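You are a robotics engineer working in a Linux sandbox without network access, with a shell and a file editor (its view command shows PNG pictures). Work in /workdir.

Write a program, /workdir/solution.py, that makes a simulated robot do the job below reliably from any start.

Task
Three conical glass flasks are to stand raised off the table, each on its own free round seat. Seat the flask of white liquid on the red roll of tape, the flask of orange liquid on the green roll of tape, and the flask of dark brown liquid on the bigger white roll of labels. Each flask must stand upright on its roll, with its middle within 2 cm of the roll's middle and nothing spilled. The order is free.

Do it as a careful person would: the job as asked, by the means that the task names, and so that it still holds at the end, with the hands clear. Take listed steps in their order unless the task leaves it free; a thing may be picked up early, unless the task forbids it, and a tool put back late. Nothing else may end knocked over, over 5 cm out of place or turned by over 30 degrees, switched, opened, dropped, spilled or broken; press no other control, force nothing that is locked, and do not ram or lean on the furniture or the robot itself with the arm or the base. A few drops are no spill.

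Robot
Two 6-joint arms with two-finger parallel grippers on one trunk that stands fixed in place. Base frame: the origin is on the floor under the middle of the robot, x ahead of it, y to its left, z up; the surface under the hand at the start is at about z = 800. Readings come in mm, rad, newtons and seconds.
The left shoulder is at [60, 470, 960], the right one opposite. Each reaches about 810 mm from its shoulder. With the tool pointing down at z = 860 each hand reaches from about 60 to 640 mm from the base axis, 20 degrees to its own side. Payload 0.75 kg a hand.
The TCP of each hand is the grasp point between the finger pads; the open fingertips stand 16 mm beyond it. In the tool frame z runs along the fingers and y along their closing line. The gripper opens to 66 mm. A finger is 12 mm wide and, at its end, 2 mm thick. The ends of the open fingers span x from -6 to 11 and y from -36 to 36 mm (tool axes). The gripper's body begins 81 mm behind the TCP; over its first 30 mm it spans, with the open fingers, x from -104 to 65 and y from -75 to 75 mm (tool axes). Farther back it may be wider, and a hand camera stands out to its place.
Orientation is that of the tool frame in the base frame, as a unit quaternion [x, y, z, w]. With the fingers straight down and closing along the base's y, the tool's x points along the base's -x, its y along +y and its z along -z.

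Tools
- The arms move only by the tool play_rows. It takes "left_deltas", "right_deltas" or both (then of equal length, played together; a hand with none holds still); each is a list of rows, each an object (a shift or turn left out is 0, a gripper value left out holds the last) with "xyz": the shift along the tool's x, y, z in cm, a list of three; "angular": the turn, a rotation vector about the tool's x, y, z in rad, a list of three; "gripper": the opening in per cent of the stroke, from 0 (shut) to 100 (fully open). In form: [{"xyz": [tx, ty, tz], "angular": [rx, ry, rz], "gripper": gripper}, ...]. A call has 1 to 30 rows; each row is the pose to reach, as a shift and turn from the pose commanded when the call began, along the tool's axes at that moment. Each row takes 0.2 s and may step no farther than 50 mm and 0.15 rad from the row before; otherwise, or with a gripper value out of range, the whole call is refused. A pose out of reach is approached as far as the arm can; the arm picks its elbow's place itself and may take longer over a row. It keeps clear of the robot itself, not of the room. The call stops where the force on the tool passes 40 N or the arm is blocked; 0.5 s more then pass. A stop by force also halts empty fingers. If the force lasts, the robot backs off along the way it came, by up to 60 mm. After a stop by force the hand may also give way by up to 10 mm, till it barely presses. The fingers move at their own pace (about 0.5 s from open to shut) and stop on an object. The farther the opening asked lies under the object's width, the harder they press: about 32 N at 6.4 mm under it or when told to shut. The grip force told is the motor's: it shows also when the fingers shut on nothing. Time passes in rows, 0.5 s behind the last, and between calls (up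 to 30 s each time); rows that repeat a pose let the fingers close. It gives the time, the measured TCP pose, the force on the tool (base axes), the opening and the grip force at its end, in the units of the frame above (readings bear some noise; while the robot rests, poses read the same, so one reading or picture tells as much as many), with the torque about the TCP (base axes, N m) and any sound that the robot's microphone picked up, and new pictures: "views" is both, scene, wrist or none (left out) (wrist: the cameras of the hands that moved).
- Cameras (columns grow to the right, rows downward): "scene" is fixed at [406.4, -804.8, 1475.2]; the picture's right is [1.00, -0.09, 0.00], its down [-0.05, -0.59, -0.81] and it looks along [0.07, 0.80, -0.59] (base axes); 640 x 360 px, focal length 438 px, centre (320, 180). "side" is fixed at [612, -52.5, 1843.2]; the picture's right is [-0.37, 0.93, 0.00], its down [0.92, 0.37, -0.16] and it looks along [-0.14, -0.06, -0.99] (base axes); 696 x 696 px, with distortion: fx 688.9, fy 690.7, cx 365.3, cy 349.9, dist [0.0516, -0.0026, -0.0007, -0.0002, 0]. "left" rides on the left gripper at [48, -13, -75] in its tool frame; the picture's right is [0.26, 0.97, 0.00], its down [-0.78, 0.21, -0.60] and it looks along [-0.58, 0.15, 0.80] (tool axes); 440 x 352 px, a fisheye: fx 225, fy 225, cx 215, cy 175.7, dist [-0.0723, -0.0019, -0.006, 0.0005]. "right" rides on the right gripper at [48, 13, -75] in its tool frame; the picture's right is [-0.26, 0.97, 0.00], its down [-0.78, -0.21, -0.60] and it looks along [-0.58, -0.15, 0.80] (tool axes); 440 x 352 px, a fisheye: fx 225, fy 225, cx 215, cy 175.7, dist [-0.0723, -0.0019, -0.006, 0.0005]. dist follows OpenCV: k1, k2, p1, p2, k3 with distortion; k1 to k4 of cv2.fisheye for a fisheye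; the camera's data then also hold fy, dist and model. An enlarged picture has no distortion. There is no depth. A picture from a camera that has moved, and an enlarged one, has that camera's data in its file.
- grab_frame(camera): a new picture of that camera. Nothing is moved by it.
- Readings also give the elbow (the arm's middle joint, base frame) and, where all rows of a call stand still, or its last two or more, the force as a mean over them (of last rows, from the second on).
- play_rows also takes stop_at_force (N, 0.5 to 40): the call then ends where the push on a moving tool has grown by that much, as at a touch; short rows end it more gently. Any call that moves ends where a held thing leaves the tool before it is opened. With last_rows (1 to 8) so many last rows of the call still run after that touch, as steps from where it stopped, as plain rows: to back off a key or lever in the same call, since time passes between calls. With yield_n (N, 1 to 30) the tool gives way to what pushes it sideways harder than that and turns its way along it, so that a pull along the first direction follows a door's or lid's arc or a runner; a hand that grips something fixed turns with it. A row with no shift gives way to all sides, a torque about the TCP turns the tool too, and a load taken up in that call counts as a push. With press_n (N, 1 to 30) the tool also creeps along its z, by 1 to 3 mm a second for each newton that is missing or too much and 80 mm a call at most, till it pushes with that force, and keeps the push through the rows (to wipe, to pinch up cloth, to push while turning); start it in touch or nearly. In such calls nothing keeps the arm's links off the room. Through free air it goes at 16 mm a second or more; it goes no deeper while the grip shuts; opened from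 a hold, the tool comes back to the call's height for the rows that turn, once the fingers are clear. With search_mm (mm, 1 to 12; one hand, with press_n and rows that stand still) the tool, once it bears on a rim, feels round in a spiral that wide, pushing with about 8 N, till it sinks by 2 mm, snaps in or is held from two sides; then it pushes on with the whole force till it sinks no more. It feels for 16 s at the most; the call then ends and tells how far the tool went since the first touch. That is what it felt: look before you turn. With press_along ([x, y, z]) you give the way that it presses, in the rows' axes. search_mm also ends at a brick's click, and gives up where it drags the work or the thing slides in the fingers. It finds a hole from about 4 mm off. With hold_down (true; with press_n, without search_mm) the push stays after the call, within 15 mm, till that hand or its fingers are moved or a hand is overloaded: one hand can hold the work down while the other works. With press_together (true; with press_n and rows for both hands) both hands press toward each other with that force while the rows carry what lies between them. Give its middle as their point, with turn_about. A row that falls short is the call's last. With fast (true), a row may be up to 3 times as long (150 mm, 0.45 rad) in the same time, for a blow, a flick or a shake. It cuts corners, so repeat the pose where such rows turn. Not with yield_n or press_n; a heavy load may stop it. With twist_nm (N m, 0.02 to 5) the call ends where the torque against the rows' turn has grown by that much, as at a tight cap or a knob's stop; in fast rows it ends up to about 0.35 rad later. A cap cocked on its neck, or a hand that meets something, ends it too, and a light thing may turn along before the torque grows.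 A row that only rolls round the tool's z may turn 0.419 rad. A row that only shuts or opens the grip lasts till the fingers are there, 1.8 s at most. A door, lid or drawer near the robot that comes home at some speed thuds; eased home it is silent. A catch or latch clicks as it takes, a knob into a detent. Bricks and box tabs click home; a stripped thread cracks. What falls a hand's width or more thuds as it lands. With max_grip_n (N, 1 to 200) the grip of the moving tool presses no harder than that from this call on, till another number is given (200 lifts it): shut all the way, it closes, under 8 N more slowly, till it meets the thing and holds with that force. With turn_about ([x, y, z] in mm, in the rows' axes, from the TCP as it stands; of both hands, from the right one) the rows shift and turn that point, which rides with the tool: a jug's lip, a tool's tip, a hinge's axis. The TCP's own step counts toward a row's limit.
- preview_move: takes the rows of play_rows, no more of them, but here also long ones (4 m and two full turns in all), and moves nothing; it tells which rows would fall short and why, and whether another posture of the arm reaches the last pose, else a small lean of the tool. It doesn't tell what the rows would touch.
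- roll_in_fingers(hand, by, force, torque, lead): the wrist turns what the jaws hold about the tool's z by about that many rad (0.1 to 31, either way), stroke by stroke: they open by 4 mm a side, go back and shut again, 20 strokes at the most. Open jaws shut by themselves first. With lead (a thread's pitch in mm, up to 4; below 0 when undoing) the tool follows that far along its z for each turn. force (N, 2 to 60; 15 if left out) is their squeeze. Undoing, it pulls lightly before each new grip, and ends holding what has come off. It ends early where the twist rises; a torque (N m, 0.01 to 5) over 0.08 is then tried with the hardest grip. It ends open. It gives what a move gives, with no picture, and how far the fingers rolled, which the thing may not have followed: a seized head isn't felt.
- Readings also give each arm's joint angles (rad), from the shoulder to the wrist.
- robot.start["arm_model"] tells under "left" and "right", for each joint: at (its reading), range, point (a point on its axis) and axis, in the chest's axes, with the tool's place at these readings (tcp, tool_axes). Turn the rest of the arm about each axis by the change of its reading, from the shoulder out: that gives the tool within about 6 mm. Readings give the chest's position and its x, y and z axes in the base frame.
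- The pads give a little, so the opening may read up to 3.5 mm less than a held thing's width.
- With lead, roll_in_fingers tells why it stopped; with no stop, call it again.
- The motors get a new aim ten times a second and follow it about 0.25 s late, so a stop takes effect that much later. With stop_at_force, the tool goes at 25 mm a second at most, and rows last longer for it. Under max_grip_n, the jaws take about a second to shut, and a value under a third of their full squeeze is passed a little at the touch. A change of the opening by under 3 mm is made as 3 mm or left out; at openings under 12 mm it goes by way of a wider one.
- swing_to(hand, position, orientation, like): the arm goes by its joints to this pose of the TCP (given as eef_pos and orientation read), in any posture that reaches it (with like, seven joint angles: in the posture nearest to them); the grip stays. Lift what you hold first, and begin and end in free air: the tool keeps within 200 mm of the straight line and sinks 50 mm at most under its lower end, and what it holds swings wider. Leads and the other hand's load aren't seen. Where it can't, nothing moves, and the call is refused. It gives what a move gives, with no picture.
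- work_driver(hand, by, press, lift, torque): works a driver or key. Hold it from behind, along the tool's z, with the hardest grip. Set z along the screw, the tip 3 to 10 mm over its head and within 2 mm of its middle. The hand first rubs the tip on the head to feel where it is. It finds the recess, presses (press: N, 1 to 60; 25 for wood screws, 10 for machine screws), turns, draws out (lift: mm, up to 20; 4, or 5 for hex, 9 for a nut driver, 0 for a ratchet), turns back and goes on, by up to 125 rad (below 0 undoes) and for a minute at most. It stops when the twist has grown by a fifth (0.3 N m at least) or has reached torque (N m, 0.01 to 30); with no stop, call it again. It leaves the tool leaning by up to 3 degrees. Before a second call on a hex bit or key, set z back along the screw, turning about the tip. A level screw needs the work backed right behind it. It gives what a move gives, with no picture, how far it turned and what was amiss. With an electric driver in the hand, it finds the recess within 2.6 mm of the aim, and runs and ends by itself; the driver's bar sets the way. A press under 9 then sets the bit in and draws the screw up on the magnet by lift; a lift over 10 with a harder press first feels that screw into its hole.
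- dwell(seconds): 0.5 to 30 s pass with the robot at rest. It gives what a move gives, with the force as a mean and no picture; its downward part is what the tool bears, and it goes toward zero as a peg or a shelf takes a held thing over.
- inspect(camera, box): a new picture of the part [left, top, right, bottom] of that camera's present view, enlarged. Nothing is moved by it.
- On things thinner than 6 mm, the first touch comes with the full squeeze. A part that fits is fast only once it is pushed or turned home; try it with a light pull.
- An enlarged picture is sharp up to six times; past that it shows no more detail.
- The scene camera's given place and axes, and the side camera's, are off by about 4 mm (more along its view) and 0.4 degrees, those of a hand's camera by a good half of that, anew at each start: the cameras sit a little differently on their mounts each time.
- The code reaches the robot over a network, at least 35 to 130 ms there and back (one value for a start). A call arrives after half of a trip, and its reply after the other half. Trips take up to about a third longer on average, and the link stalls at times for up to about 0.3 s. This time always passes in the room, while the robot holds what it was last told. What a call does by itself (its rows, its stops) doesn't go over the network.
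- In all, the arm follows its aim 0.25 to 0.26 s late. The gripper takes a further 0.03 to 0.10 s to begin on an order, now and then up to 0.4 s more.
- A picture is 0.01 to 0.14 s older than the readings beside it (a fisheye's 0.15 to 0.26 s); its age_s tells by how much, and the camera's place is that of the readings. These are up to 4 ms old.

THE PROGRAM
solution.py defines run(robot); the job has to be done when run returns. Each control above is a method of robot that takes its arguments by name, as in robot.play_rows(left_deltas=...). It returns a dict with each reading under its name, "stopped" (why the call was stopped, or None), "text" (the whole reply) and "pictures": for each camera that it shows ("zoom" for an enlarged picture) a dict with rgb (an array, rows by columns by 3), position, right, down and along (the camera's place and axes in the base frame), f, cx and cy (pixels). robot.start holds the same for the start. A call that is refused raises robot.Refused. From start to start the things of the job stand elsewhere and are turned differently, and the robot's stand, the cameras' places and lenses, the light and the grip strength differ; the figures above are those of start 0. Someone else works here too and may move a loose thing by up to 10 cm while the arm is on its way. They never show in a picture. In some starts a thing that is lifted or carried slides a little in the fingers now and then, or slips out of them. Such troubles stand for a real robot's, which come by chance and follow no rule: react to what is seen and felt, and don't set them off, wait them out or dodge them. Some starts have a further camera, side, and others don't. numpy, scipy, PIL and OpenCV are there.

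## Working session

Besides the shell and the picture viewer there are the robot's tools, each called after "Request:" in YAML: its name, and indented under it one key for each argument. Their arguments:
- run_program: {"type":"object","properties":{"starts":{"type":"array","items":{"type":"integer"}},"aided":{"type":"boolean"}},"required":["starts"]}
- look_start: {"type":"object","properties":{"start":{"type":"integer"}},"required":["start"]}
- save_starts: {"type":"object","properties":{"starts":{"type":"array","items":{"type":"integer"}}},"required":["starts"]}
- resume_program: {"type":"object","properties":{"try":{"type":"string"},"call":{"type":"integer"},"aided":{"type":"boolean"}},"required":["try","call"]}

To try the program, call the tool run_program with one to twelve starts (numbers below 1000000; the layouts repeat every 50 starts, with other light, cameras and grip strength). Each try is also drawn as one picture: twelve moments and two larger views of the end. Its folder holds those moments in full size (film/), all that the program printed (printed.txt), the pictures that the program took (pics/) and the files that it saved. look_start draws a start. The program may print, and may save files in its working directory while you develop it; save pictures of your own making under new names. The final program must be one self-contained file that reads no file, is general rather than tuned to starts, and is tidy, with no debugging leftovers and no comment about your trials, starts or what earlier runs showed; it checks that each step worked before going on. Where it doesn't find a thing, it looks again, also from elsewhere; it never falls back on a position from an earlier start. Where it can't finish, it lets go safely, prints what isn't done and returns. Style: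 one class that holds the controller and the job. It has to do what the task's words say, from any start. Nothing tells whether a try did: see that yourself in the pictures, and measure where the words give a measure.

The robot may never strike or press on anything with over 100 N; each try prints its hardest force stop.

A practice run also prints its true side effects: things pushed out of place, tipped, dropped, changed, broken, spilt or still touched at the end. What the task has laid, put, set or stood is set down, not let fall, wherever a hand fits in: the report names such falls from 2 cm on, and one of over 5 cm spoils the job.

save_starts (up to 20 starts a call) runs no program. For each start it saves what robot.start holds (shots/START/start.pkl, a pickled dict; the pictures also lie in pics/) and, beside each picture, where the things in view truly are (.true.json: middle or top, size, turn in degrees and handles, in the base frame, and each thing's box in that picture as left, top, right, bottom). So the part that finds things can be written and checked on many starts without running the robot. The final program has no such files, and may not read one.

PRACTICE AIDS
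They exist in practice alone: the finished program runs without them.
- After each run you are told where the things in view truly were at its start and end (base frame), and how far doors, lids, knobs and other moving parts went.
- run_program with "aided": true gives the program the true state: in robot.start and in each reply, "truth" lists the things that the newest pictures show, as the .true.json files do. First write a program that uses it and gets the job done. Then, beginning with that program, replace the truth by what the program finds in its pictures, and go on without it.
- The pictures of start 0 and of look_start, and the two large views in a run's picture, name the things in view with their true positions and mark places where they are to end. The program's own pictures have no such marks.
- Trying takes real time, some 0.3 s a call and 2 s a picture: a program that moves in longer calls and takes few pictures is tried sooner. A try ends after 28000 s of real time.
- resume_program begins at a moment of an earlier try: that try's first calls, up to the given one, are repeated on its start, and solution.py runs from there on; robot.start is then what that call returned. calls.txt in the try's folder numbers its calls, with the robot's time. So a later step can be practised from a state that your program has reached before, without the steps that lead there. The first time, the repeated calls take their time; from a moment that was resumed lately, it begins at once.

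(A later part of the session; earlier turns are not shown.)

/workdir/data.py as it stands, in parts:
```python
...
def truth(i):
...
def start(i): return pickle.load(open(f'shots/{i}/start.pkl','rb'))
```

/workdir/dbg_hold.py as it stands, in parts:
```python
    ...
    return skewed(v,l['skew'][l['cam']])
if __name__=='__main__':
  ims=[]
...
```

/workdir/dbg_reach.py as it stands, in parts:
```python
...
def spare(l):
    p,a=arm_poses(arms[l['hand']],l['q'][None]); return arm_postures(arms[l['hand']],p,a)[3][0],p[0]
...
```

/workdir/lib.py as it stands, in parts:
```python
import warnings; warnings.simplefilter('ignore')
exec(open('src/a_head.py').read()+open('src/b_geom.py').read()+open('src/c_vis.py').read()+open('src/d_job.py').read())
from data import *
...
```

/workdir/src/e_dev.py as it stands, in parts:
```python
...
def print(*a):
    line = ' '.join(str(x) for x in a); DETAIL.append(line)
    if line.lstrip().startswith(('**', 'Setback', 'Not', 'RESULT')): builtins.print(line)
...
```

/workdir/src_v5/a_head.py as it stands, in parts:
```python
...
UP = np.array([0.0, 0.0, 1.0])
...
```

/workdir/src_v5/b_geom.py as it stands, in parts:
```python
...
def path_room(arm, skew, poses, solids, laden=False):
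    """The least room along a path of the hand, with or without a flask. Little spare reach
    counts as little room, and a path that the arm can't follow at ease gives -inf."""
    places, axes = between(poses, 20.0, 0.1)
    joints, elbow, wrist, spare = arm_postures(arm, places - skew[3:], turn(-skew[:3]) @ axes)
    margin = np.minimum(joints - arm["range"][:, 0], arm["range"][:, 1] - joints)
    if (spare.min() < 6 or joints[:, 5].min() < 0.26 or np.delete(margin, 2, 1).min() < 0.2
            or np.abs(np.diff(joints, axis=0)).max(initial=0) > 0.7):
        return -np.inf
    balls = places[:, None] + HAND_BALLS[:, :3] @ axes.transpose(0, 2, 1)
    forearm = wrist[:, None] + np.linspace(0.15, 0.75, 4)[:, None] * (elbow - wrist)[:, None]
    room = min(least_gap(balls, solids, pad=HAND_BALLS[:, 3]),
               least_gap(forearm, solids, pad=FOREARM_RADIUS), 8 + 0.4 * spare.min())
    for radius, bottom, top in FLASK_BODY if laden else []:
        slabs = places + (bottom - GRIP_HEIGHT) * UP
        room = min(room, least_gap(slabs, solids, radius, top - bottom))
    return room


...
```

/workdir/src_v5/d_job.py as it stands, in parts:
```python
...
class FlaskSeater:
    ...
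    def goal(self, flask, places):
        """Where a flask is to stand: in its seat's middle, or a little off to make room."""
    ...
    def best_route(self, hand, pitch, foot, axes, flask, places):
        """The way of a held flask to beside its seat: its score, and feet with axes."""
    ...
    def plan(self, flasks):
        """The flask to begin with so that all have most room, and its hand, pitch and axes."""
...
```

```bash
cd /workdir && cp final_v5.py solution.py && grep -n "PLAN\|FORCE" runs/035_start8836/detail.txt | awk '/PLAN/{print} /FORCE/{print}' | cut -c1-230 | sed -n 1,110p
```

```text
1:      FORCE swing_to left 1.5 tcp [ 325.3  468.7 1124.1] F [12.8 -2.   6.3] |F| 14 tq [-0.03, -0.31, 0.03] q [0.012, -0.272, 0.0, 1.646, -0.01, 1.796, 0.009] spare 152 held None
2:      FORCE swing_to left 3.8 tcp [ 320.7  560.9 1095.4] F [ 7.9 -0.5  5.5] |F| 10 tq [-0.14, 0.21, 0.27] q [0.061, -0.822, 0.0, 2.424, -0.826, 0.813, -2.114] spare 339 held None
3:      FORCE swing_to right 5.6 tcp [ 325.4 -468.3 1124.1] F [13.9  0.5  7.9] |F| 16 tq [0.09, -0.34, -0.01] q [0.012, -0.274, 0.0, 1.648, -0.007, 1.794, 0.009] spare 153 held None
4:      FORCE swing_to right 7.9 tcp [ 320.9 -560.5 1095.8] F [10.4 -0.6  8.3] |F| 13 tq [0.14, 0.21, -0.24] q [0.065, -0.822, 0.0, 2.426, -0.831, 0.812, -2.11] spare 339 held None
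6:PLAN white left pitch 30 head -6 t 7.9 cpu 0.6
7:      FORCE swing_to left 10.7 tcp [ 320.4  560.5 1094.5] F [6.2 0.7 2.6] |F| 7 tq [-0.13, 0.05, 0.06] q [0.063, -0.824, 0.0, 2.429, -0.829, 0.812, -2.114] spare 340 held None
8:      FORCE play_rows left 13.9 tcp [ 331.2  164.5 1094. ] F [-4.1 11.  -3.7] |F| 12 tq [0.11, 0.13, 0.34] q [1.239, -0.147, 0.0, 1.953, -1.087, 1.091, -1.581] spare 219 held None
10:      FORCE play_rows left 17.1 tcp [326.5 169.  964.3] F [ 1.  -2.   6.1] |F| 6 tq [0.16, -0.08, 0.33] q [1.25, 0.037, 0.0, 2.231, -1.363, 0.941, -1.1] spare 287 held None
13:      FORCE play_rows left 19.5 tcp [381.9 169.3 943.5] F [-6.5 10.1  2.8] |F| 12 tq [0.11, -0.11, 0.33] q [1.087, 0.148, 0.0, 2.155, -1.452, 0.824, -1.112] spare 268 held None
14:      FORCE play_rows left 20.2 tcp [383.7 165.4 947.4] F [-3.4 11.   1.3] |F| 12 tq [-0.15, 0.12, -0.29] q [1.091, 0.154, 0.0, 2.129, -1.429, 0.834, -1.134] spare 262 held None
17:      FORCE play_rows left 21.8 tcp [420.5 158.7 928.3] F [-7.9 10.6  2.9] |F| 14 tq [0.11, -0.13, 0.28] q [1.007, 0.258, 0.0, 2.056, -1.513, 0.766, -1.084] spare 243 held None
20:      FORCE play_rows left 22.9 tcp [427.5 160.9 925.3] F [-1.1 -1.7  4.7] |F| 5 tq [0.11, -0.1, 0.35] q [0.988, 0.271, 0.0, 2.053, -1.539, 0.752, -1.065] spare 242 held None
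23:      FORCE play_rows left 24.4 tcp [427.8 161.  924.9] F [0.2 0.4 5.4] |F| 5 tq [-0.26, 0.35, -0.2] q [0.984, 0.271, 0.0, 2.054, -1.545, 0.745, -1.065] spare 243 held white
25:      FORCE play_rows left 25.5 tcp [427.2 162.9 925.2] F [ 0.1 -2.3 -8.5] |F| 9 tq [0.01, -0.26, 0.13] q [0.983, 0.265, 0.0, 2.044, -1.494, 0.745, -1.129] spare 241 held white
27:      FORCE play_rows left 26.5 tcp [427.5 162.7 935.7] F [  1.4   0.5 -10.5] |F| 11 tq [-0.17, 0.14, -0.33] q [0.983, 0.243, 0.0, 2.039, -1.471, 0.747, -1.162] spare 239 held white
31:      FORCE play_rows left 29.1 tcp [491.5 235.4 940.9] F [-10.1   8.6   0.2] |F| 13 tq [0.16, -0.21, 0.27] q [0.756, 0.239, 0.0, 2.04, -1.571, 0.675, -1.133] spare 240 held white
35:      FORCE play_rows left 31.6 tcp [558.9 304.6 936.5] F [-12.3   5.9   0.8] |F| 14 tq [0.2, -0.14, 0.28] q [0.541, 0.321, 0.0, 1.925, -1.573, 0.614, -1.206] spare 213 held white
39:      FORCE play_rows left 33.1 tcp [557.2 304.9 957. ] F [  1.5   0.9 -10.2] |F| 10 tq [-0.18, 0.02, -0.33] q [0.541, 0.274, 0.0, 1.911, -1.485, 0.613, -1.3] spare 210 held white
41:      FORCE play_rows left 34.0 tcp [566.  277.8 960.7] F [-11.2  10.3  -0.5] |F| 15 tq [-0.13, 0.01, -0.34] q [0.588, 0.328, 0.0, 1.819, -1.428, 0.656, -1.339] spare 189 held white
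44:      FORCE play_rows left 35.2 tcp [583.4 237.9 959.8] F [-12.3  10.5   0.1] |F| 16 tq [-0.09, 0.0, -0.32] q [0.641, 0.431, 0.0, 1.653, -1.344, 0.71, -1.422] spare 154 held white
47:      FORCE play_rows left 36.5 tcp [599.9 204.7 955.3] F [-14.1  12.7  -0.8] |F| 19 tq [-0.12, -0.09, -0.34] q [0.675, 0.539, 0.0, 1.482, -1.258, 0.761, -1.51] spare 121 held white
51:      FORCE play_rows left 37.8 tcp [598.6 205.2 947.1] F [ 2.  -2.   3.8] |F| 5 tq [0.11, 0.06, 0.32] q [0.677, 0.548, 0.0, 1.494, -1.276, 0.756, -1.485] spare 123 held white
52:      FORCE play_rows left 38.5 tcp [599.4 204.8 943.8] F [-1.1  1.9  2.9] |F| 4 tq [0.07, 0.06, 0.27] q [0.677, 0.555, 0.0, 1.496, -1.288, 0.754, -1.466] spare 123 held white
53:      FORCE play_rows left 39.4 tcp [600.1 204.4 943.9] F [ 0.3 -2.4  7.1] |F| 8 tq [-0.09, 0.21, 0.11] q [0.677, 0.555, 0.0, 1.501, -1.312, 0.747, -1.443] spare 125 held white
54:      FORCE play_rows left 40.1 tcp [601.1 204.2 943.7] F [-11.6  10.6   3.5] |F| 16 tq [-0.23, 0.18, -0.34] q [0.677, 0.56, 0.0, 1.491, -1.297, 0.75, -1.461] spare 122 held white
55:      FORCE play_rows left 40.9 tcp [601.2 204.2 943.7] F [ 1.7 -0.4  3.7] |F| 4 tq [-0.25, 0.17, -0.15] q [0.677, 0.56, 0.0, 1.491, -1.297, 0.752, -1.461] spare 123 held white
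58:      FORCE play_rows left 43.0 tcp [601.3 204.1 943.7] F [-1.3  0.7  0.4] |F| 2 tq [-0.07, 0.01, -0.04] q [0.677, 0.56, 0.0, 1.489, -1.297, 0.752, -1.459] spare 122 held None
59:      FORCE play_rows left 43.9 tcp [601.3 204.1 943.8] F [-0.4  1.  -0.3] |F| 1 tq [-0.02, 0.04, -0.03] q [0.677, 0.56, 0.0, 1.489, -1.297, 0.752, -1.459] spare 122 held None
60:      FORCE play_rows left 45.2 tcp [550.3 198.  969.2] F [ 13.8 -11.4  -4.7] |F| 19 tq [-0.12, -0.05, -0.35] q [0.759, 0.422, 0.0, 1.628, -1.267, 0.827, -1.438] spare 149 held None
62:      FORCE play_rows left 49.2 tcp [ 313.7  568.1 1111.5] F [ 7.4 -2.6  5.2] |F| 9 tq [0.08, 0.18, 0.23] q [0.044, -0.864, 0.0, 2.419, -0.852, 0.813, -2.168] spare 337 held None
64:PLAN orange right pitch 30 head 17 t 49.2 cpu 0.2
65:      FORCE swing_to right 50.7 tcp [ 319.5 -559.6 1095.5] F [1.2 1.1 0.1] |F| 2 tq [0.01, 0.04, -0.05] q [0.068, -0.831, 0.0, 2.433, -0.833, 0.808, -2.114] spare 341 held None
66:      FORCE play_rows right 54.7 tcp [ 336.5  -25.9 1093.9] F [ -4.4 -15.4  -4.9] |F| 17 tq [-0.2, -0.12, -0.3] q [1.297, 0.19, 0.0, 1.541, -1.044, 1.011, -1.73] spare 132 held None
68:      FORCE play_rows right 57.9 tcp [333.2 -31.1 948.6] F [1.8 3.4 5.5] |F| 7 tq [0.08, 0.19, 0.1] q [1.318, 0.374, 0.0, 1.822, -1.405, 0.904, -1.203] spare 189 held None
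71:      FORCE play_rows right 60.3 tcp [393.1 -20.1 937.2] F [ -6.9 -15.7   1.9] |F| 17 tq [-0.14, -0.19, -0.22] q [1.196, 0.48, 0.0, 1.682, -1.415, 0.824, -1.307] spare 160 held None
74:      FORCE play_rows right 62.0 tcp [432.5  -4.7 916.9] F [ -9.  -15.9   2.3] |F| 18 tq [-0.15, -0.24, -0.25] q [1.127, 0.6, 0.0, 1.536, -1.403, 0.773, -1.342] spare 131 held None
77:      FORCE play_rows right 63.6 tcp [434.   -3.7 917. ] F [-4.  -6.1  3.9] |F| 8 tq [-0.07, 0.01, -0.36] q [1.124, 0.6, 0.0, 1.534, -1.403, 0.764, -1.34] spare 130 held orange
79:      FORCE play_rows right 64.4 tcp [433.6  -3.7 917. ] F [-1.9 -7.2 -3.4] |F| 8 tq [0.24, 0.02, 0.36] q [1.124, 0.602, 0.0, 1.522, -1.37, 0.768, -1.377] spare 128 held orange
81:      FORCE play_rows right 65.3 tcp [433.3  -4.8 917.1] F [  1.9   2.3 -10. ] |F| 10 tq [0.16, 0.14, 0.28] q [1.126, 0.6, 0.0, 1.518, -1.354, 0.777, -1.398] spare 128 held orange
83:      FORCE play_rows right 66.1 tcp [434.1  -2.8 929.4] F [ 8.7 19.7 -7.1] |F| 23 tq [-0.08, 0.0, -0.37] q [1.126, 0.583, 0.0, 1.518, -1.367, 0.771, -1.388] spare 128 held orange
87:      FORCE play_rows right 68.0 tcp [467.7  43.8 927.8] F [-11.5 -18.1   0.9] |F| 21 tq [-0.17, -0.16, -0.26] q [1.072, 0.707, 0.0, 1.286, -1.258, 0.63, -1.637] spare 88 held orange
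91:      FORCE play_rows right 70.2 tcp [503.1  96.2 931.3] F [-13.9 -23.3   0.9] |F| 27 tq [-0.24, -0.02, -0.3] q [1.023, 0.894, 0.0, 0.915, -0.935, 0.546, -2.1] spare 39 held orange
95:      FORCE play_rows right 71.7 tcp [501.6  94.6 939.4] F [  1.1   0.2 -10.6] |F| 11 tq [0.12, -0.11, 0.27] q [1.026, 0.881, 0.0, 0.904, -0.899, 0.578, -2.135] spare 37 held orange
96:      FORCE play_rows right 72.5 tcp [500.7  95.4 953.6] F [14.1 26.5 -6.5] |F| 31 tq [-0.25, -0.01, -0.23] q [1.028, 0.859, 0.0, 0.909, -0.909, 0.571, -2.122] spare 38 held orange
98:      FORCE play_rows right 73.4 tcp [522.6  82.2 951.1] F [-13.2 -19.8   1.1] |F| 24 tq [-0.26, -0.02, -0.27] q [0.981, 0.866, 0.0, 0.904, -0.864, 0.538, -2.19] spare 38 held orange
101:      FORCE play_rows right 74.8 tcp [562.6  64.7 948.1] F [-18.5 -22.5  -0.5] |F| 29 tq [-0.27, 0.07, -0.22] q [0.906, 0.918, 0.0, 0.81, -0.728, 0.515, -2.361] spare 28 held orange
104:      FORCE play_rows right 76.1 tcp [597.   46.8 948.9] F [-20.5 -24.7  -0.1] |F| 32 tq [-0.3, 0.14, -0.2] q [0.84, 0.967, 0.0, 0.712, -0.588, 0.513, -2.531] spare 20 held orange
108:      FORCE play_rows right 77.4 tcp [594.1  46.1 943.6] F [24.2 30.2 -6.5] |F| 39 tq [-0.19, 0.21, -0.21] q [0.845, 0.962, 0.0, 0.738, -0.62, 0.506, -2.494] spare 22 held orange
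109:      FORCE play_rows right 78.2 tcp [592.3  49.1 949.2] F [ -0.1  -1.3 -11.2] |F| 11 tq [0.19, -0.23, 0.16] q [0.848, 0.958, 0.0, 0.73, -0.613, 0.51, -2.505] spare 22 held orange
111:      FORCE play_rows right 79.2 tcp [591.4  48.3 942.5] F [ 0.  -0.4  3.8] |F| 4 tq [0.02, 0.08, -0.06] q [0.848, 0.956, 0.0, 0.754, -0.63, 0.492, -2.478] spare 23 held orange
112:      FORCE play_rows right 80.0 tcp [592.   49.7 938.1] F [-18.4 -24.8   0.2] |F| 31 tq [-0.16, 0.08, -0.15] q [0.848, 0.969, 0.0, 0.747, -0.634, 0.489, -2.477] spare 23 held orange
113:      FORCE play_rows right 80.7 tcp [592.9  47.8 932.5] F [4.1 6.2 3.7] |F| 8 tq [-0.16, 0.21, -0.19] q [0.848, 0.969, 0.0, 0.766, -0.684, 0.473, -2.428] spare 24 held orange
114:      FORCE play_rows right 81.5 tcp [591.3  50.  928.7] F [-0.4  0.8  4.1] |F| 4 tq [-0.3, 0.2, -0.26] q [0.848, 0.974, 0.0, 0.768, -0.667, 0.463, -2.442] spare 25 held orange
115:      FORCE play_rows right 82.2 tcp [591.8  50.  928.8] F [-10.3 -13.3   5.2] |F| 18 tq [-0.1, 0.34, -0.12] q [0.848, 0.974, 0.0, 0.768, -0.675, 0.461, -2.429] spare 25 held orange
116:      FORCE play_rows right 83.0 tcp [592.3  50.  928.9] F [ 8.3 10.7  9.2] |F| 16 tq [-0.25, 0.51, -0.23] q [0.848, 0.974, 0.0, 0.775, -0.698, 0.452, -2.405] spare 25 held orange
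117:      FORCE play_rows right 83.7 tcp [591.3  50.6 928.2] F [ -8.4 -11.7   2.7] |F| 15 tq [0.03, 0.06, -0.03] q [0.848, 0.976, 0.0, 0.766, -0.661, 0.463, -2.445] spare 24 held orange
120:      FORCE play_rows right 84.9 tcp [591.1  50.9 927.9] F [3.5 6.3 3.5] |F| 8 tq [-0.29, 0.15, -0.23] q [0.848, 0.976, 0.0, 0.766, -0.66, 0.461, -2.449] spare 24 held None
121:      FORCE play_rows right 85.9 tcp [590.8  50.6 927.5] F [2.7 4.8 3. ] |F| 6 tq [-0.29, 0.13, -0.24] q [0.848, 0.976, 0.0, 0.768, -0.66, 0.459, -2.449] spare 25 held None
122:      FORCE play_rows right 87.4 tcp [547.6  22.4 963.2] F [14.3 19.9 -5. ] |F| 25 tq [-0.24, 0.07, -0.3] q [0.874, 0.705, 0.0, 1.168, -0.923, 0.375, -2.154] spare 70 held None
124:      FORCE play_rows right 92.4 tcp [ 323.5 -564.2 1106.6] F [10.3  2.6  6.6] |F| 13 tq [-0.1, 0.13, -0.28] q [0.089, -0.836, 0.0, 2.45, -0.974, 0.787, -1.995] spare 346 held None
126:PLAN dark right pitch 30 head 6 t 92.4 cpu 0.1
127:      FORCE swing_to right 93.9 tcp [ 318.  -559.7 1095.1] F [-8.8 -0.7 -9.4] |F| 13 tq [-0.06, -0.24, 0.18] q [0.068, -0.84, 0.0, 2.438, -0.833, 0.81, -2.114] spare 342 held None
128:      FORCE play_rows right 97.1 tcp [ 337.2 -162.8 1094.2] F [ -4.7 -13.2  -4.6] |F| 15 tq [-0.1, 0.1, -0.35] q [1.237, -0.115, 0.0, 1.932, -1.119, 1.119, -1.602] spare 215 held None
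130:      FORCE play_rows right 100.3 tcp [ 335.7 -165.1  959.2] F [1.3 1.9 6.6] |F| 7 tq [-0.04, -0.03, -0.24] q [1.244, 0.098, 0.0, 2.196, -1.393, 0.983, -1.08] spare 279 held None
133:      FORCE play_rows right 102.5 tcp [ 389.7 -156.3  946.4] F [ -7.7 -10.7   2.2] |F| 13 tq [-0.08, -0.11, -0.31] q [1.107, 0.206, 0.0, 2.108, -1.515, 0.881, -1.061] spare 257 held None
136:      FORCE play_rows right 104.2 tcp [ 437.  -155.7  920.2] F [ -8.2 -10.    3. ] |F| 13 tq [-0.08, -0.11, -0.3] q [0.991, 0.328, 0.0, 2.03, -1.637, 0.801, -0.998] spare 237 held None
137:      FORCE play_rows right 105.0 tcp [ 434.7 -156.5  926.3] F [ 1.4 -0.8 -9.7] |F| 10 tq [0.11, 0.18, 0.36] q [0.995, 0.311, 0.0, 2.028, -1.604, 0.805, -1.023] spare 237 held None
138:      FORCE play_rows right 105.7 tcp [ 434.8 -154.7  925.9] F [1.9 2.1 5. ] |F| 6 tq [0.09, 0.15, 0.01] q [0.998, 0.316, 0.0, 2.028, -1.62, 0.808, -1.007] spare 237 held None
139:      FORCE play_rows right 106.5 tcp [ 432.4 -154.2  921.7] F [2.4 1.8 6. ] |F| 7 tq [0.1, 0.24, 0.29] q [1.005, 0.325, 0.0, 2.033, -1.623, 0.815, -0.998] spare 238 held None
142:      FORCE play_rows right 108.3 tcp [ 432.  -154.7  920.8] F [-0.8 -3.   5.1] |F| 6 tq [0.22, 0.15, 0.26] q [1.005, 0.325, 0.0, 2.033, -1.618, 0.817, -0.998] spare 238 held dark
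144:      FORCE play_rows right 109.1 tcp [ 429.6 -158.   935.5] F [ -0.4  -1.5 -10.8] |F| 11 tq [-0.13, -0.27, -0.19] q [1.005, 0.279, 0.0, 2.032, -1.557, 0.815, -1.075] spare 238 held dark
148:      FORCE play_rows right 111.7 tcp [407.6 -52.2 937.2] F [ -5.8 -17.   -0.2] |F| 18 tq [0.11, 0.03, 0.37] q [1.176, 0.492, 0.0, 1.67, -1.365, 0.963, -1.223] spare 157 held dark
152:      FORCE play_rows right 114.3 tcp [476.7  17.3 935.1] F [-11.3 -22.9  -0.9] |F| 26 tq [0.1, -0.06, 0.31] q [1.108, 0.789, 0.0, 1.131, -1.22, 0.979, -1.536] spare 65 held dark
156:      FORCE play_rows right 116.1 tcp [478.6  14.3 963.6] F [ -1.2  -1.3 -11.7] |F| 12 tq [0.14, -0.12, 0.36] q [1.103, 0.754, 0.0, 1.087, -1.157, 1.016, -1.639] spare 59 held dark
157:      FORCE play_rows right 116.9 tcp [478.9  15.1 976.3] F [ 0.8  4.4 -9. ] |F| 10 tq [-0.21, -0.12, -0.29] q [1.103, 0.738, 0.0, 1.075, -1.145, 1.018, -1.66] spare 58 held dark
159:      FORCE play_rows right 117.8 tcp [487.7   2.6 974.8] F [13.5 25.6 -4.2] |F| 29 tq [-0.12, 0.14, -0.33] q [1.079, 0.714, 0.0, 1.129, -1.166, 0.986, -1.634] spare 65 held dark
162:      FORCE play_rows right 119.2 tcp [516.6 -40.6 976.3] F [13.8 22.1 -4.9] |F| 27 tq [-0.08, 0.1, -0.31] q [0.986, 0.623, 0.0, 1.292, -1.229, 0.869, -1.578] spare 89 held dark
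165:      FORCE play_rows right 120.5 tcp [541.4 -73.8 977. ] F [12.9 15.3 -5.6] |F| 21 tq [0.15, 0.12, 0.04] q [0.909, 0.583, 0.0, 1.358, -1.255, 0.801, -1.583] spare 99 held dark
169:      FORCE play_rows right 121.8 tcp [542.1 -75.  969.1] F [0.9 3.6 4. ] |F| 5 tq [-0.1, 0.03, -0.35] q [0.908, 0.595, 0.0, 1.37, -1.286, 0.796, -1.546] spare 101 held dark
170:      FORCE play_rows right 122.7 tcp [542.  -74.2 963. ] F [2.  2.6 3.8] |F| 5 tq [-0.22, -0.1, -0.24] q [0.906, 0.6, 0.0, 1.375, -1.288, 0.784, -1.539] spare 103 held dark
171:      FORCE play_rows right 123.5 tcp [542.3 -73.7 961.1] F [ 1.8 -0.1  3.7] |F| 4 tq [0.22, 0.1, 0.27] q [0.906, 0.606, 0.0, 1.377, -1.297, 0.782, -1.527] spare 102 held dark
172:      FORCE play_rows right 124.3 tcp [541.2 -74.4 957.3] F [2.8 3.5 4.2] |F| 6 tq [0.25, 0.17, 0.28] q [0.908, 0.609, 0.0, 1.382, -1.3, 0.785, -1.522] spare 103 held dark
173:      FORCE play_rows right 125.0 tcp [541.6 -73.7 957.3] F [2.8 2.8 6.5] |F| 8 tq [-0.19, 0.22, -0.28] q [0.909, 0.611, 0.0, 1.388, -1.323, 0.782, -1.501] spare 104 held dark
174:      FORCE play_rows right 125.8 tcp [542.4 -72.2 957.2] F [-11.6 -17.3   4.1] |F| 21 tq [-0.06, 0.16, 0.21] q [0.909, 0.614, 0.0, 1.379, -1.316, 0.782, -1.515] spare 103 held dark
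175:      FORCE play_rows right 126.5 tcp [542.3 -73.2 957.4] F [5.6 3.7 5. ] |F| 8 tq [0.23, 0.0, 0.29] q [0.909, 0.616, 0.0, 1.377, -1.314, 0.789, -1.506] spare 102 held dark
178:      FORCE play_rows right 127.7 tcp [541.1 -73.9 955. ] F [ 0.5 -1.   2.4] |F| 3 tq [0.11, -0.01, 0.36] q [0.911, 0.616, 0.0, 1.377, -1.3, 0.792, -1.52] spare 103 held None
179:      FORCE play_rows right 128.7 tcp [541.  -73.9 954.8] F [ 0.2 -1.9  2.1] |F| 3 tq [0.1, -0.06, 0.36] q [0.911, 0.616, 0.0, 1.377, -1.3, 0.792, -1.52] spare 103 held None
180:      FORCE play_rows right 130.2 tcp [487.3 -77.5 982.7] F [11.7 17.2 -3. ] |F| 21 tq [0.06, -0.06, 0.35] q [0.998, 0.471, 0.0, 1.525, -1.274, 0.871, -1.487] spare 129 held None
182:      FORCE play_rows right 134.6 tcp [ 326.4 -564.9 1107.6] F [9.1 3.2 5.9] |F| 11 tq [-0.13, 0.16, -0.32] q [0.084, -0.829, 0.0, 2.454, -1.002, 0.77, -1.97] spare 347 held None
```

```bash
cd /workdir && python - <<'E'
from PIL import Image
import glob,re
fs=sorted(glob.glob('runs/034_start8836/pics/*.png'))
print([f.split('/')[-1] for f in fs if 95<=int(f.split('/')[-1][:3])<=150])
E
```

```text
['096_right.png', '097_side.png', '098_scene.png', '102_right.png', '104_right.png', '107_right.png', '108_side.png', '109_scene.png', '113_right.png', '115_right.png', '118_right.png', '120_right.png', '122_right.png', '125_right.png', '128_right.png', '148_side.png', '149_scene.png']
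```

```bash
cd /workdir && ls; ls shots | wc -l; for f in t_plan*.py test_plan*.py plan*.py; do [ -f $f ] && echo "== $f" && cat $f; done; grep -h "force stops [1-9]" -r runs/*/printed.txt | head; grep -l "passed its limit" runs/*/printed.txt
```

```text
__pycache__
base.py
build.sh
calib.py
calib2.py
cstat.py
data.py
dbg_beaker.py
dbg_clutter.py
dbg_hold.py
dbg_lead.py
dbg_look.py
dbg_reach.py
dbg_rim.py
dbg_rim2.py
dbg_white.py
final_v4.py
final_v5.py
fric.py
kin.py
lib.py
m2.py
mkheld.py
mont.py
pics
replay.py
replay2.py
rim_dev.py
rim_dev2.py
runs
shots
show.py
show_log.py
solution.py
src
src_regrip
src_v1
src_v2
src_v3
src_v4
src_v5
start0
test_fix.py
test_hand.py
test_plan.py
test_plan0.py
tmp
vis0.py
60
== test_plan.py
from lib import *
import time
class R: pass
rows=[]; t=time.time()
for i in range(50):
    r=R(); r.start=start(i); j=FlaskSeater(r); j.places=truth(i); todo=list(SEAT_OF)
    j.free=np.float32(np.linalg.norm(GRID-(j.places["orange"]+[330,0,0])*[1,1,0],axis=-1)-38)
    while todo:
        f,h,p,a=j.plan(todo); sc=j.plan_flask(f,j.places)[0]; s,route=j.best_route(h,p,j.places[f],a,f,j.places)
        P,A=between([(x+GRIP_HEIGHT*UP,y) for x,y in route],10,.1); q,_,_,sp=arm_postures(j.arms[h],P,A)
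        rows.append((sc,np.degrees(p),route[0][0][2]-800,sp.min(),np.degrees(q[:,5].min()),np.degrees(np.abs(np.diff(q[:,4])).max()),np.degrees(np.arccos(min(1,abs(unit(j.goal(f,j.places)+16*UP-route[3][0])@route[3][1][:,1]))))))
        todo.remove(f); j.places[f]=j.goal(f,j.places)
for k,c in zip('score pitch level spare wrist rollstep cross'.split(),np.array(rows).T): print(k,np.percentile(c,[0,2,10,50,90,98,100]))
print(time.time()-t)
== test_plan0.py
exec(open('src/a_head.py').read()+open('src/b_geom.py').read())
from data import *
import time
np.set_printoptions(precision=2,suppress=True,linewidth=200)
s=start(2); arms={h:read_arm(s['arm_model'][h],np.array(s['chest position'])) for h in OUTWARD}
print(arms)
for h in arms:
    print(arm_postures(arms[h],np.array([s[h+'_eef_pos']]),Rotation.from_quat([s[h+'_orientation']]).as_matrix())[0], s[h+'_joint angles'])
print(np.degrees(arm_postures(arms['right'],np.array([[420,0,928.]]),grip_axes(np.radians(10),np.radians(30))[None])[0]))
for i in range(50):
    T=truth(i); out=[]
    best=None
    for order in itertools.permutations(SEAT_OF):
        P=dict(T); sc=[]
        for f in order:
            seat=SEAT_OF[f]; sol=cylinders({k:v for k,v in P.items() if k!=f}); b=(-np.inf,)
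            for h in arms:
                r=[]
                for tgt,up in((P[f],0),(P[seat]+UP*HEIGHT[seat],30)):
                    g=tgt+UP*GRIP_HEIGHT; a=np.arctan2(*(g-arms[h]['shoulder'])[1::-1]); c=[]
                    for d in range(10,80,10):
                        R=grip_axes(a+OUTWARD[h]*np.radians(d),np.radians(30))
                        c.append((min(40,path_room(arms[h],[(g+UP*up,R),(g,R),(g-R[:,2]*(100 if not up else 50)+UP*up,R)],sol)),d))
                    r.append(max(c))
                b=max(b,(min(r[0][0],r[1][0]),h,r[0][1],r[1][1]))
            sc.append((f,round(b[0]) if np.isfinite(b[0]) else -999,*b[1:])); P[f]=P[seat]+UP*HEIGHT[seat]
        key=(min(x[1] for x in sc),sum(x[1] for x in sc))
        if best is None or key>best[0]: best=(key,sc)
    print(i,best[0][0],end=' | ')
runs/014_start36/printed.txt
runs/018_start9/printed.txt
runs/029_start6636/printed.txt
runs/030_start16/printed.txt
runs/030_start21/printed.txt
runs/034_start8836/printed.txt
```

```bash
cd /workdir && cat lib.py; for d in 014_start36 018_start9 029_start6636 030_start16 030_start21; do echo $d; grep "passed its limit" runs/$d/printed.txt | cut -c1-120 | head -3; done
cat > test_reach.py <<'E'
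import sys, numpy as np
from multiprocessing import Pool
from data import *
SRC=open('src/a_head.py').read()+open('src/b_geom.py').read()+open('src/c_vis.py').read()+open('src/d_job.py').read()
class R: pass
def one(a):
    expr,i=a; G={}; exec(SRC.replace('8 + 0.4 * spare.min()',expr),G); N={}; exec(SRC.replace('8 + 0.4 * spare.min()','999'),N)
    r=R(); r.start=start(i); j=G['FlaskSeater'](r); j.places=truth(i); todo=list(G['SEAT_OF']); UP=G['UP']; rows=[]
    j.free=np.float32(np.linalg.norm(G['GRID']-(j.places["orange"]+[330,0,0])*[1,1,0],axis=-1)-38)
    while todo:
        p=j.plan(todo)
        if p is None: rows.append((i,'-','-',0,0,-99,-99,0,0)); break
        f,h,p,a=p; s,route=j.best_route(h,p,j.places[f],a,f,j.places); goal=j.goal(f,j.places); e=route[-1][1]
        poses=[(x+121*UP,y) for x,y in [(j.places[f],a),*route,(goal+16*UP,e),(goal,e)]]
        P,A=G['between'](poses,10,.1); q,_,_,sp=G['arm_postures'](j.arms[h],P,A); sol=G['cylinders'](j.places,f); z=np.zeros(6)
        n=j.places[f]+121*UP; g=goal+121*UP
        hand=min(N['path_room'](j.arms[h],z,poses,sol),N['path_room'](j.arms[h],z,[(n,a),(n-100*a[:,2],a)],sol),N['path_room'](j.arms[h],z,[(g,e),(g-60*e[:,2],e)],sol))
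        laden=N['path_room'](j.arms[h],z,poses[1:5],sol,True)
        cross=np.degrees(np.arccos(min(1,abs(G['unit'](goal+16*UP-route[3][0])@e[:,1]))))
        rows.append((i,f,h,round(np.degrees(p)),round(sp.min()),round(hand),round(laden),round(route[0][0][2]-800),round(cross)))
        todo.remove(f); j.places[f]=goal
    return rows
if __name__=='__main__':
    for expr in sys.argv[1:]:
        with Pool(4) as P: rows=sum(P.map(one,[(expr,i) for i in range(50)]),[])
        print('==',expr); M=np.array([r[3:] for r in rows],float)
        for k,c in zip('pitch spare hand laden level cross'.split(),M.T): print('  ',k,np.percentile(c,[0,2,5,10,50,90,95,98,100]).round(), 'mean %.1f'%c.mean())
        print('   stretched',[r for r in rows if r[4]<45])
E
nproc; time python test_reach.py '8 + 0.4 * spare.min()' '0.5 * spare.min() - 3' '0.4 * spare.min()' 'min(0.7 * spare.min() - 10, 8 + 0.4 * spare.min())'
```

```text
import warnings; warnings.simplefilter('ignore')
exec(open('src/a_head.py').read()+open('src/b_geom.py').read()+open('src/c_vis.py').read()+open('src/d_job.py').read())
from data import *
from mont import mont
np.set_printoptions(precision=1,suppress=True,linewidth=200)
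def draw(im,view,shape,foot,col=(0,0,255),S=1):
    fr=ray_frame(foot+UP*np.mean([r[1] for r in OUTLINES[shape][0][0]])-view['place'])
    for rings,mix in OUTLINES[shape]:
        q=project(view,outline(view,foot,rings,fr,36)[0])
        for p in q[np.isfinite(q[:,0])]: cv2.circle(im,tuple(np.int32((p+.5)*S)),1,col,-1)
014_start36
  ** STOP 92.2 stopped in row 1 (right hand): the force on the tool passed its limit at 40 N (the readings are from afte
Setback of the right hand: stopped in row 1 (right hand): the force on the tool passed its limit at 40 N (the readings a
018_start9
  ** STOP 410.6 stopped in row 2 (right hand): the force on the tool passed its limit at 40 N (the readings are from aft
Setback of the right hand: stopped in row 2 (right hand): the force on the tool passed its limit at 40 N (the readings a
029_start6636
  ** STOP 91.6 stopped in row 1 (right hand): the force on the tool passed its limit at 40 N (the readings are from afte
Setback of the right hand: stopped in row 1 (right hand): the force on the tool passed its limit at 40 N (the readings a
030_start16
  ** STOP 333.5 stopped in row 1 (left hand): the force on the tool passed its limit at 42 N (the readings are from afte
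Setback of the left hand: stopped in row 1 (left hand): the force on the tool passed its limit at 42 N (the readings are
030_start21
  ** STOP 451.4 stopped in row 2 (left hand): the force on the tool passed its limit at 47 N (the readings are from afte
Setback of the left hand: stopped in row 2 (left hand): the force on the tool passed its limit at 47 N (the readings are
2
== 8 + 0.4 * spare.min()
   pitch [30. 30. 30. 30. 30. 30. 30. 30. 38.] mean 30.1
   spare [ 23.  31.  35.  37.  71. 131. 146. 175. 198.] mean 77.0
   hand [  9.  24.  27.  32.  65.  91.  92. 109. 109.] mean 62.4
   laden [16. 22. 22. 23. 30. 35. 35. 35. 35.] mean 29.6
   level [16. 16. 16. 16. 16. 16. 16. 16. 35.] mean 16.3
   cross [ 0. 15. 15. 15. 15. 30. 45. 60. 75.] mean 21.8
   stretched [(0, 'white', 'left', 30, 44, 75, 35, 16, 15), (2, 'orange', 'left', 30, 36, 27, 35, 16, 30), (3, 'orange', 'left', 30, 35, 35, 35, 16, 15), (5, 'dark', 'left', 30, 35, 31, 23, 16, 15), (6, 'orange', 'left', 30, 44, 83, 35, 16, 30), (7, 'dark', 'right', 30, 23, 34, 16, 35, 15), (8, 'orange', 'left', 30, 36, 28, 35, 16, 30), (9, 'orange', 'left', 30, 43, 68, 35, 16, 30), (11, 'orange', 'left', 30, 42, 36, 35, 16, 30), (12, 'orange', 'left', 30, 44, 71, 35, 16, 30), (14, 'orange', 'left', 30, 43, 89, 35, 16, 30), (15, 'dark', 'right', 30, 36, 68, 26, 16, 15), (21, 'white', 'left', 30, 38, 58, 35, 16, 45), (22, 'white', 'left', 30, 40, 65, 28, 16, 15), (23, 'orange', 'right', 30, 42, 109, 35, 16, 30), (25, 'orange', 'right', 30, 42, 41, 22, 16, 15), (26, 'orange', 'right', 30, 38, 76, 35, 16, 15), (27, 'orange', 'right', 30, 31, 28, 24, 16, 45), (28, 'dark', 'right', 30, 40, 22, 22, 16, 15), (28, 'orange', 'left', 30, 36, 49, 35, 16, 15), (31, 'orange', 'left', 30, 36, 29, 35, 16, 15), (32, 'orange', 'right', 30, 44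, 68, 35, 16, 30), (34, 'white', 'left', 38, 29, 9, 35, 16, 15), (35, 'white', 'left', 30, 34, 23, 23, 16, 30), (35, 'dark', 'right', 30, 33, 29, 16, 35, 15), (36, 'orange', 'right', 30, 23, 55, 35, 16, 30), (36, 'dark', 'left', 30, 39, 45, 26, 16, 15), (39, 'orange', 'right', 30, 36, 33, 34, 16, 30), (41, 'orange', 'right', 30, 35, 34, 35, 16, 30), (43, 'orange', 'left', 30, 43, 58, 35, 16, 30), (44, 'orange', 'left', 30, 37, 27, 35, 16, 30), (45, 'orange', 'left', 30, 40, 109, 31, 16, 15), (46, 'orange', 'right', 30, 39, 81, 35, 16, 30), (48, 'orange', 'right', 30, 38, 49, 35, 16, 15), (49, 'dark', 'right', 30, 38, 82, 25, 16, 15)]
== 0.5 * spare.min() - 3
   pitch [20. 30. 30. 30. 30. 30. 30. 30. 38.] mean 30.0
   spare [ 34.  36.  41.  46.  78. 131. 146. 175. 198.] mean 82.7
   hand [ 16.  24.  27.  34.  67.  91.  92. 109. 109.] mean 63.5
   laden [16. 20. 22. 23. 29. 35. 35. 35. 35.] mean 29.4
   level [16. 16. 16. 16. 16. 16. 16. 16. 35.] mean 16.3
   cross [15. 15. 15. 15. 15. 45. 45. 60. 75.] mean 24.0
   stretched [(2, 'orange', 'left', 30, 36, 27, 35, 16, 30), (7, 'dark', 'right', 20, 41, 23, 16, 35, 15), (9, 'orange', 'left', 30, 43, 68, 35, 16, 30), (12, 'orange', 'left', 30, 44, 71, 35, 16, 30), (21, 'white', 'left', 30, 38, 58, 35, 16, 45), (27, 'orange', 'right', 30, 41, 16, 24, 16, 45), (32, 'orange', 'right', 30, 44, 68, 35, 16, 30), (34, 'white', 'left', 38, 34, 80, 27, 16, 30), (35, 'dark', 'right', 30, 44, 35, 16, 35, 30), (35, 'white', 'left', 30, 34, 23, 23, 16, 30), (39, 'orange', 'left', 30, 42, 59, 35, 16, 30), (41, 'orange', 'right', 30, 35, 34, 35, 16, 30), (44, 'orange', 'left', 30, 37, 27, 35, 16, 30)]
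== 0.4 * spare.min()
   pitch [20. 30. 30. 30. 30. 30. 30. 30. 38.] mean 30.0
   spare [ 34.  37.  42.  46.  84. 131. 146. 175. 198.] mean 85.6
   hand [ 16.  23.  27.  35.  66.  91.  92. 109. 109.] mean 63.5
   laden [16. 22. 22. 23. 30. 35. 35. 35. 35.] mean 29.6
   level [16. 16. 16. 16. 16. 16. 16. 16. 35.] mean 16.3
   cross [15. 15. 15. 15. 30. 45. 53. 60. 90.] mean 26.3
   stretched [(7, 'dark', 'right', 20, 41, 23, 16, 35, 15), (9, 'orange', 'left', 30, 43, 68, 35, 16, 30), (12, 'orange', 'left', 30, 44, 71, 35, 16, 30), (21, 'white', 'left', 30, 38, 58, 35, 16, 45), (27, 'orange', 'right', 30, 41, 16, 24, 16, 45), (32, 'orange', 'right', 30, 44, 68, 35, 16, 30), (34, 'white', 'left', 38, 34, 80, 27, 16, 30), (35, 'white', 'left', 30, 34, 23, 23, 16, 30), (35, 'dark', 'right', 30, 44, 35, 16, 35, 30), (39, 'orange', 'left', 30, 42, 59, 35, 16, 30), (41, 'orange', 'right', 30, 35, 34, 35, 16, 30), (44, 'orange', 'left', 30, 37, 27, 35, 16, 30)]
== min(0.7 * spare.min() - 10, 8 + 0.4 * spare.min())
   pitch [20. 30. 30. 30. 30. 30. 30. 30. 30.] mean 29.9
   spare [ 34.  37.  42.  45.  72. 131. 146. 175. 198.] mean 80.5
   hand [ 16.  24.  27.  33.  66.  91.  92. 109. 109.] mean 63.7
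   laden [16. 21. 22. 23. 29. 35. 35. 35. 35.] mean 29.5
   level [16. 16. 16. 16. 16. 16. 16. 16. 35.] mean 16.4
   cross [ 0. 15. 15. 15. 15. 30. 45. 60. 75.] mean 23.5
   stretched [(2, 'orange', 'left', 30, 36, 27, 35, 16, 30), (6, 'orange', 'left', 30, 44, 83, 35, 16, 30), (7, 'dark', 'right', 20, 41, 23, 16, 35, 15), (9, 'orange', 'left', 30, 43, 68, 35, 16, 30), (12, 'orange', 'left', 30, 44, 71, 35, 16, 30), (21, 'white', 'left', 30, 38, 58, 35, 16, 45), (27, 'orange', 'right', 30, 41, 16, 35, 16, 45), (32, 'orange', 'right', 30, 44, 68, 35, 16, 30), (34, 'orange', 'left', 30, 44, 65, 21, 16, 30), (35, 'white', 'left', 30, 34, 23, 23, 16, 30), (35, 'dark', 'right', 30, 44, 35, 16, 35, 30), (39, 'orange', 'left', 30, 42, 59, 35, 16, 30), (41, 'orange', 'right', 30, 35, 34, 35, 16, 30), (44, 'orange', 'left', 30, 37, 27, 35, 16, 30)]
real	1m1.929s
user	2m0.456s
sys	0m1.041s
```

```bash
cd /workdir && python test_reach.py '5 + spare.min() ** 2 / 130' '7 + spare.min() ** 2 / 140' '7 + spare.min() ** 2 / 170'
```

```text
== 5 + spare.min() ** 2 / 130
   pitch [20. 30. 30. 30. 30. 30. 30. 30. 30.] mean 29.9
   spare [ 34.  37.  41.  45.  70. 131. 146. 175. 198.] mean 80.3
   hand [ 16.  24.  27.  33.  68.  91.  92. 109. 109.] mean 63.9
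   laden [16. 21. 22. 23. 30. 35. 35. 35. 35.] mean 29.6
   level [16. 16. 16. 16. 16. 16. 16. 16. 35.] mean 16.4
   cross [ 0. 15. 15. 15. 15. 45. 45. 60. 75.] mean 23.9
   stretched [(2, 'orange', 'left', 30, 36, 27, 35, 16, 30), (6, 'orange', 'left', 30, 44, 83, 35, 16, 30), (7, 'dark', 'right', 20, 41, 23, 16, 35, 15), (9, 'orange', 'left', 30, 43, 68, 35, 16, 30), (12, 'orange', 'left', 30, 44, 71, 35, 16, 30), (20, 'orange', 'left', 30, 41, 68, 35, 16, 30), (21, 'white', 'left', 30, 38, 58, 35, 16, 45), (27, 'orange', 'right', 30, 41, 16, 35, 16, 45), (32, 'orange', 'right', 30, 44, 68, 35, 16, 30), (35, 'white', 'left', 30, 34, 23, 23, 16, 30), (35, 'dark', 'right', 30, 44, 35, 16, 35, 30), (39, 'orange', 'left', 30, 42, 59, 35, 16, 30), (41, 'orange', 'right', 30, 35, 34, 35, 16, 30), (44, 'orange', 'left', 30, 37, 27, 35, 16, 30)]
== 7 + spare.min() ** 2 / 140
   pitch [20. 30. 30. 30. 30. 30. 30. 30. 30.] mean 29.9
   spare [ 33.  36.  41.  45.  70. 131. 146. 175. 198.] mean 79.8
   hand [ 16.  24.  27.  32.  68.  91.  92. 109. 109.] mean 63.6
   laden [16. 21. 22. 23. 29. 35. 35. 35. 35.] mean 29.5
   level [16. 16. 16. 16. 16. 16. 16. 16. 35.] mean 16.4
   cross [ 0. 15. 15. 15. 15. 30. 45. 60. 75.] mean 23.5
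   stretched [(2, 'orange', 'left', 30, 36, 27, 35, 16, 30), (6, 'orange', 'left', 30, 44, 83, 35, 16, 30), (7, 'dark', 'right', 20, 41, 23, 16, 35, 15), (9, 'orange', 'left', 30, 43, 68, 35, 16, 30), (12, 'orange', 'left', 30, 44, 71, 35, 16, 30), (20, 'orange', 'left', 30, 41, 68, 35, 16, 30), (21, 'white', 'left', 30, 38, 58, 35, 16, 45), (27, 'orange', 'right', 30, 41, 16, 35, 16, 45), (32, 'orange', 'right', 30, 44, 68, 35, 16, 30), (34, 'orange', 'left', 30, 44, 65, 21, 16, 30), (35, 'white', 'left', 30, 34, 23, 23, 16, 30), (35, 'dark', 'right', 30, 33, 29, 16, 35, 15), (39, 'orange', 'right', 30, 36, 33, 34, 16, 30), (41, 'orange', 'right', 30, 35, 34, 35, 16, 30), (44, 'orange', 'left', 30, 37, 27, 35, 16, 30)]
== 7 + spare.min() ** 2 / 170
   pitch [20. 30. 30. 30. 30. 30. 30. 30. 38.] mean 30.0
   spare [ 34.  36.  41.  46.  73. 131. 146. 175. 198.] mean 82.2
   hand [ 16.  24.  28.  34.  68.  91.  94. 109. 109.] mean 64.6
   laden [16. 22. 22. 24. 29. 35. 35. 35. 35.] mean 29.7
   level [16. 16. 16. 16. 16. 16. 16. 16. 35.] mean 16.3
   cross [ 0. 15. 15. 15. 15. 45. 45. 60. 75.] mean 24.1
   stretched [(2, 'orange', 'left', 30, 36, 27, 35, 16, 30), (7, 'dark', 'right', 20, 41, 23, 16, 35, 15), (9, 'orange', 'left', 30, 43, 68, 35, 16, 30), (12, 'orange', 'left', 30, 44, 71, 35, 16, 30), (21, 'white', 'left', 30, 38, 58, 35, 16, 45), (27, 'orange', 'right', 30, 41, 16, 35, 16, 45), (32, 'orange', 'right', 30, 44, 68, 35, 16, 30), (34, 'white', 'left', 38, 34, 80, 27, 16, 30), (35, 'white', 'left', 30, 34, 23, 23, 16, 30), (35, 'dark', 'right', 30, 44, 35, 16, 35, 30), (39, 'orange', 'left', 30, 42, 59, 35, 16, 30), (41, 'orange', 'right', 30, 35, 34, 35, 16, 30), (44, 'orange', 'left', 30, 37, 27, 35, 16, 30)]
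```

```bash
cd /workdir && python - <<'E'
p='src/b_geom.py'; s=open(p).read()
a='''    """The least room along a path of the hand, with or without a flask. Little spare reach
    counts as little room, and a path that the arm can't follow at ease gives -inf."""'''
b='''    """The least room along a path of the hand, with or without a flask.

    Little spare reach counts as little room, for a nearly straight arm reads its joints'
    friction as a large force. A path that the arm can't follow at ease gives -inf.
    """'''
assert a in s and '8 + 0.4 * spare.min()' in s
s=s.replace(a,b).replace('8 + 0.4 * spare.min()','5 + spare.min() ** 2 / 130')
open(p,'w').write(s)
E
./build.sh && diff final_v5.py solution.py; cp solution.py final_v6.py; ls runs | grep -c "start99"
```

```text
172,173c172,176
<     """The least room along a path of the hand, with or without a flask. Little spare reach
<     counts as little room, and a path that the arm can't follow at ease gives -inf."""
---
>     """The least room along a path of the hand, with or without a flask.
> 
>     Little spare reach counts as little room, for a nearly straight arm reads its joints'
>     friction as a large force. A path that the arm can't follow at ease gives -inf.
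>     """
183c186
<                least_gap(forearm, solids, pad=FOREARM_RADIUS), 8 + 0.4 * spare.min())
---
>                least_gap(forearm, solids, pad=FOREARM_RADIUS), 5 + spare.min() ** 2 / 130)
0
```

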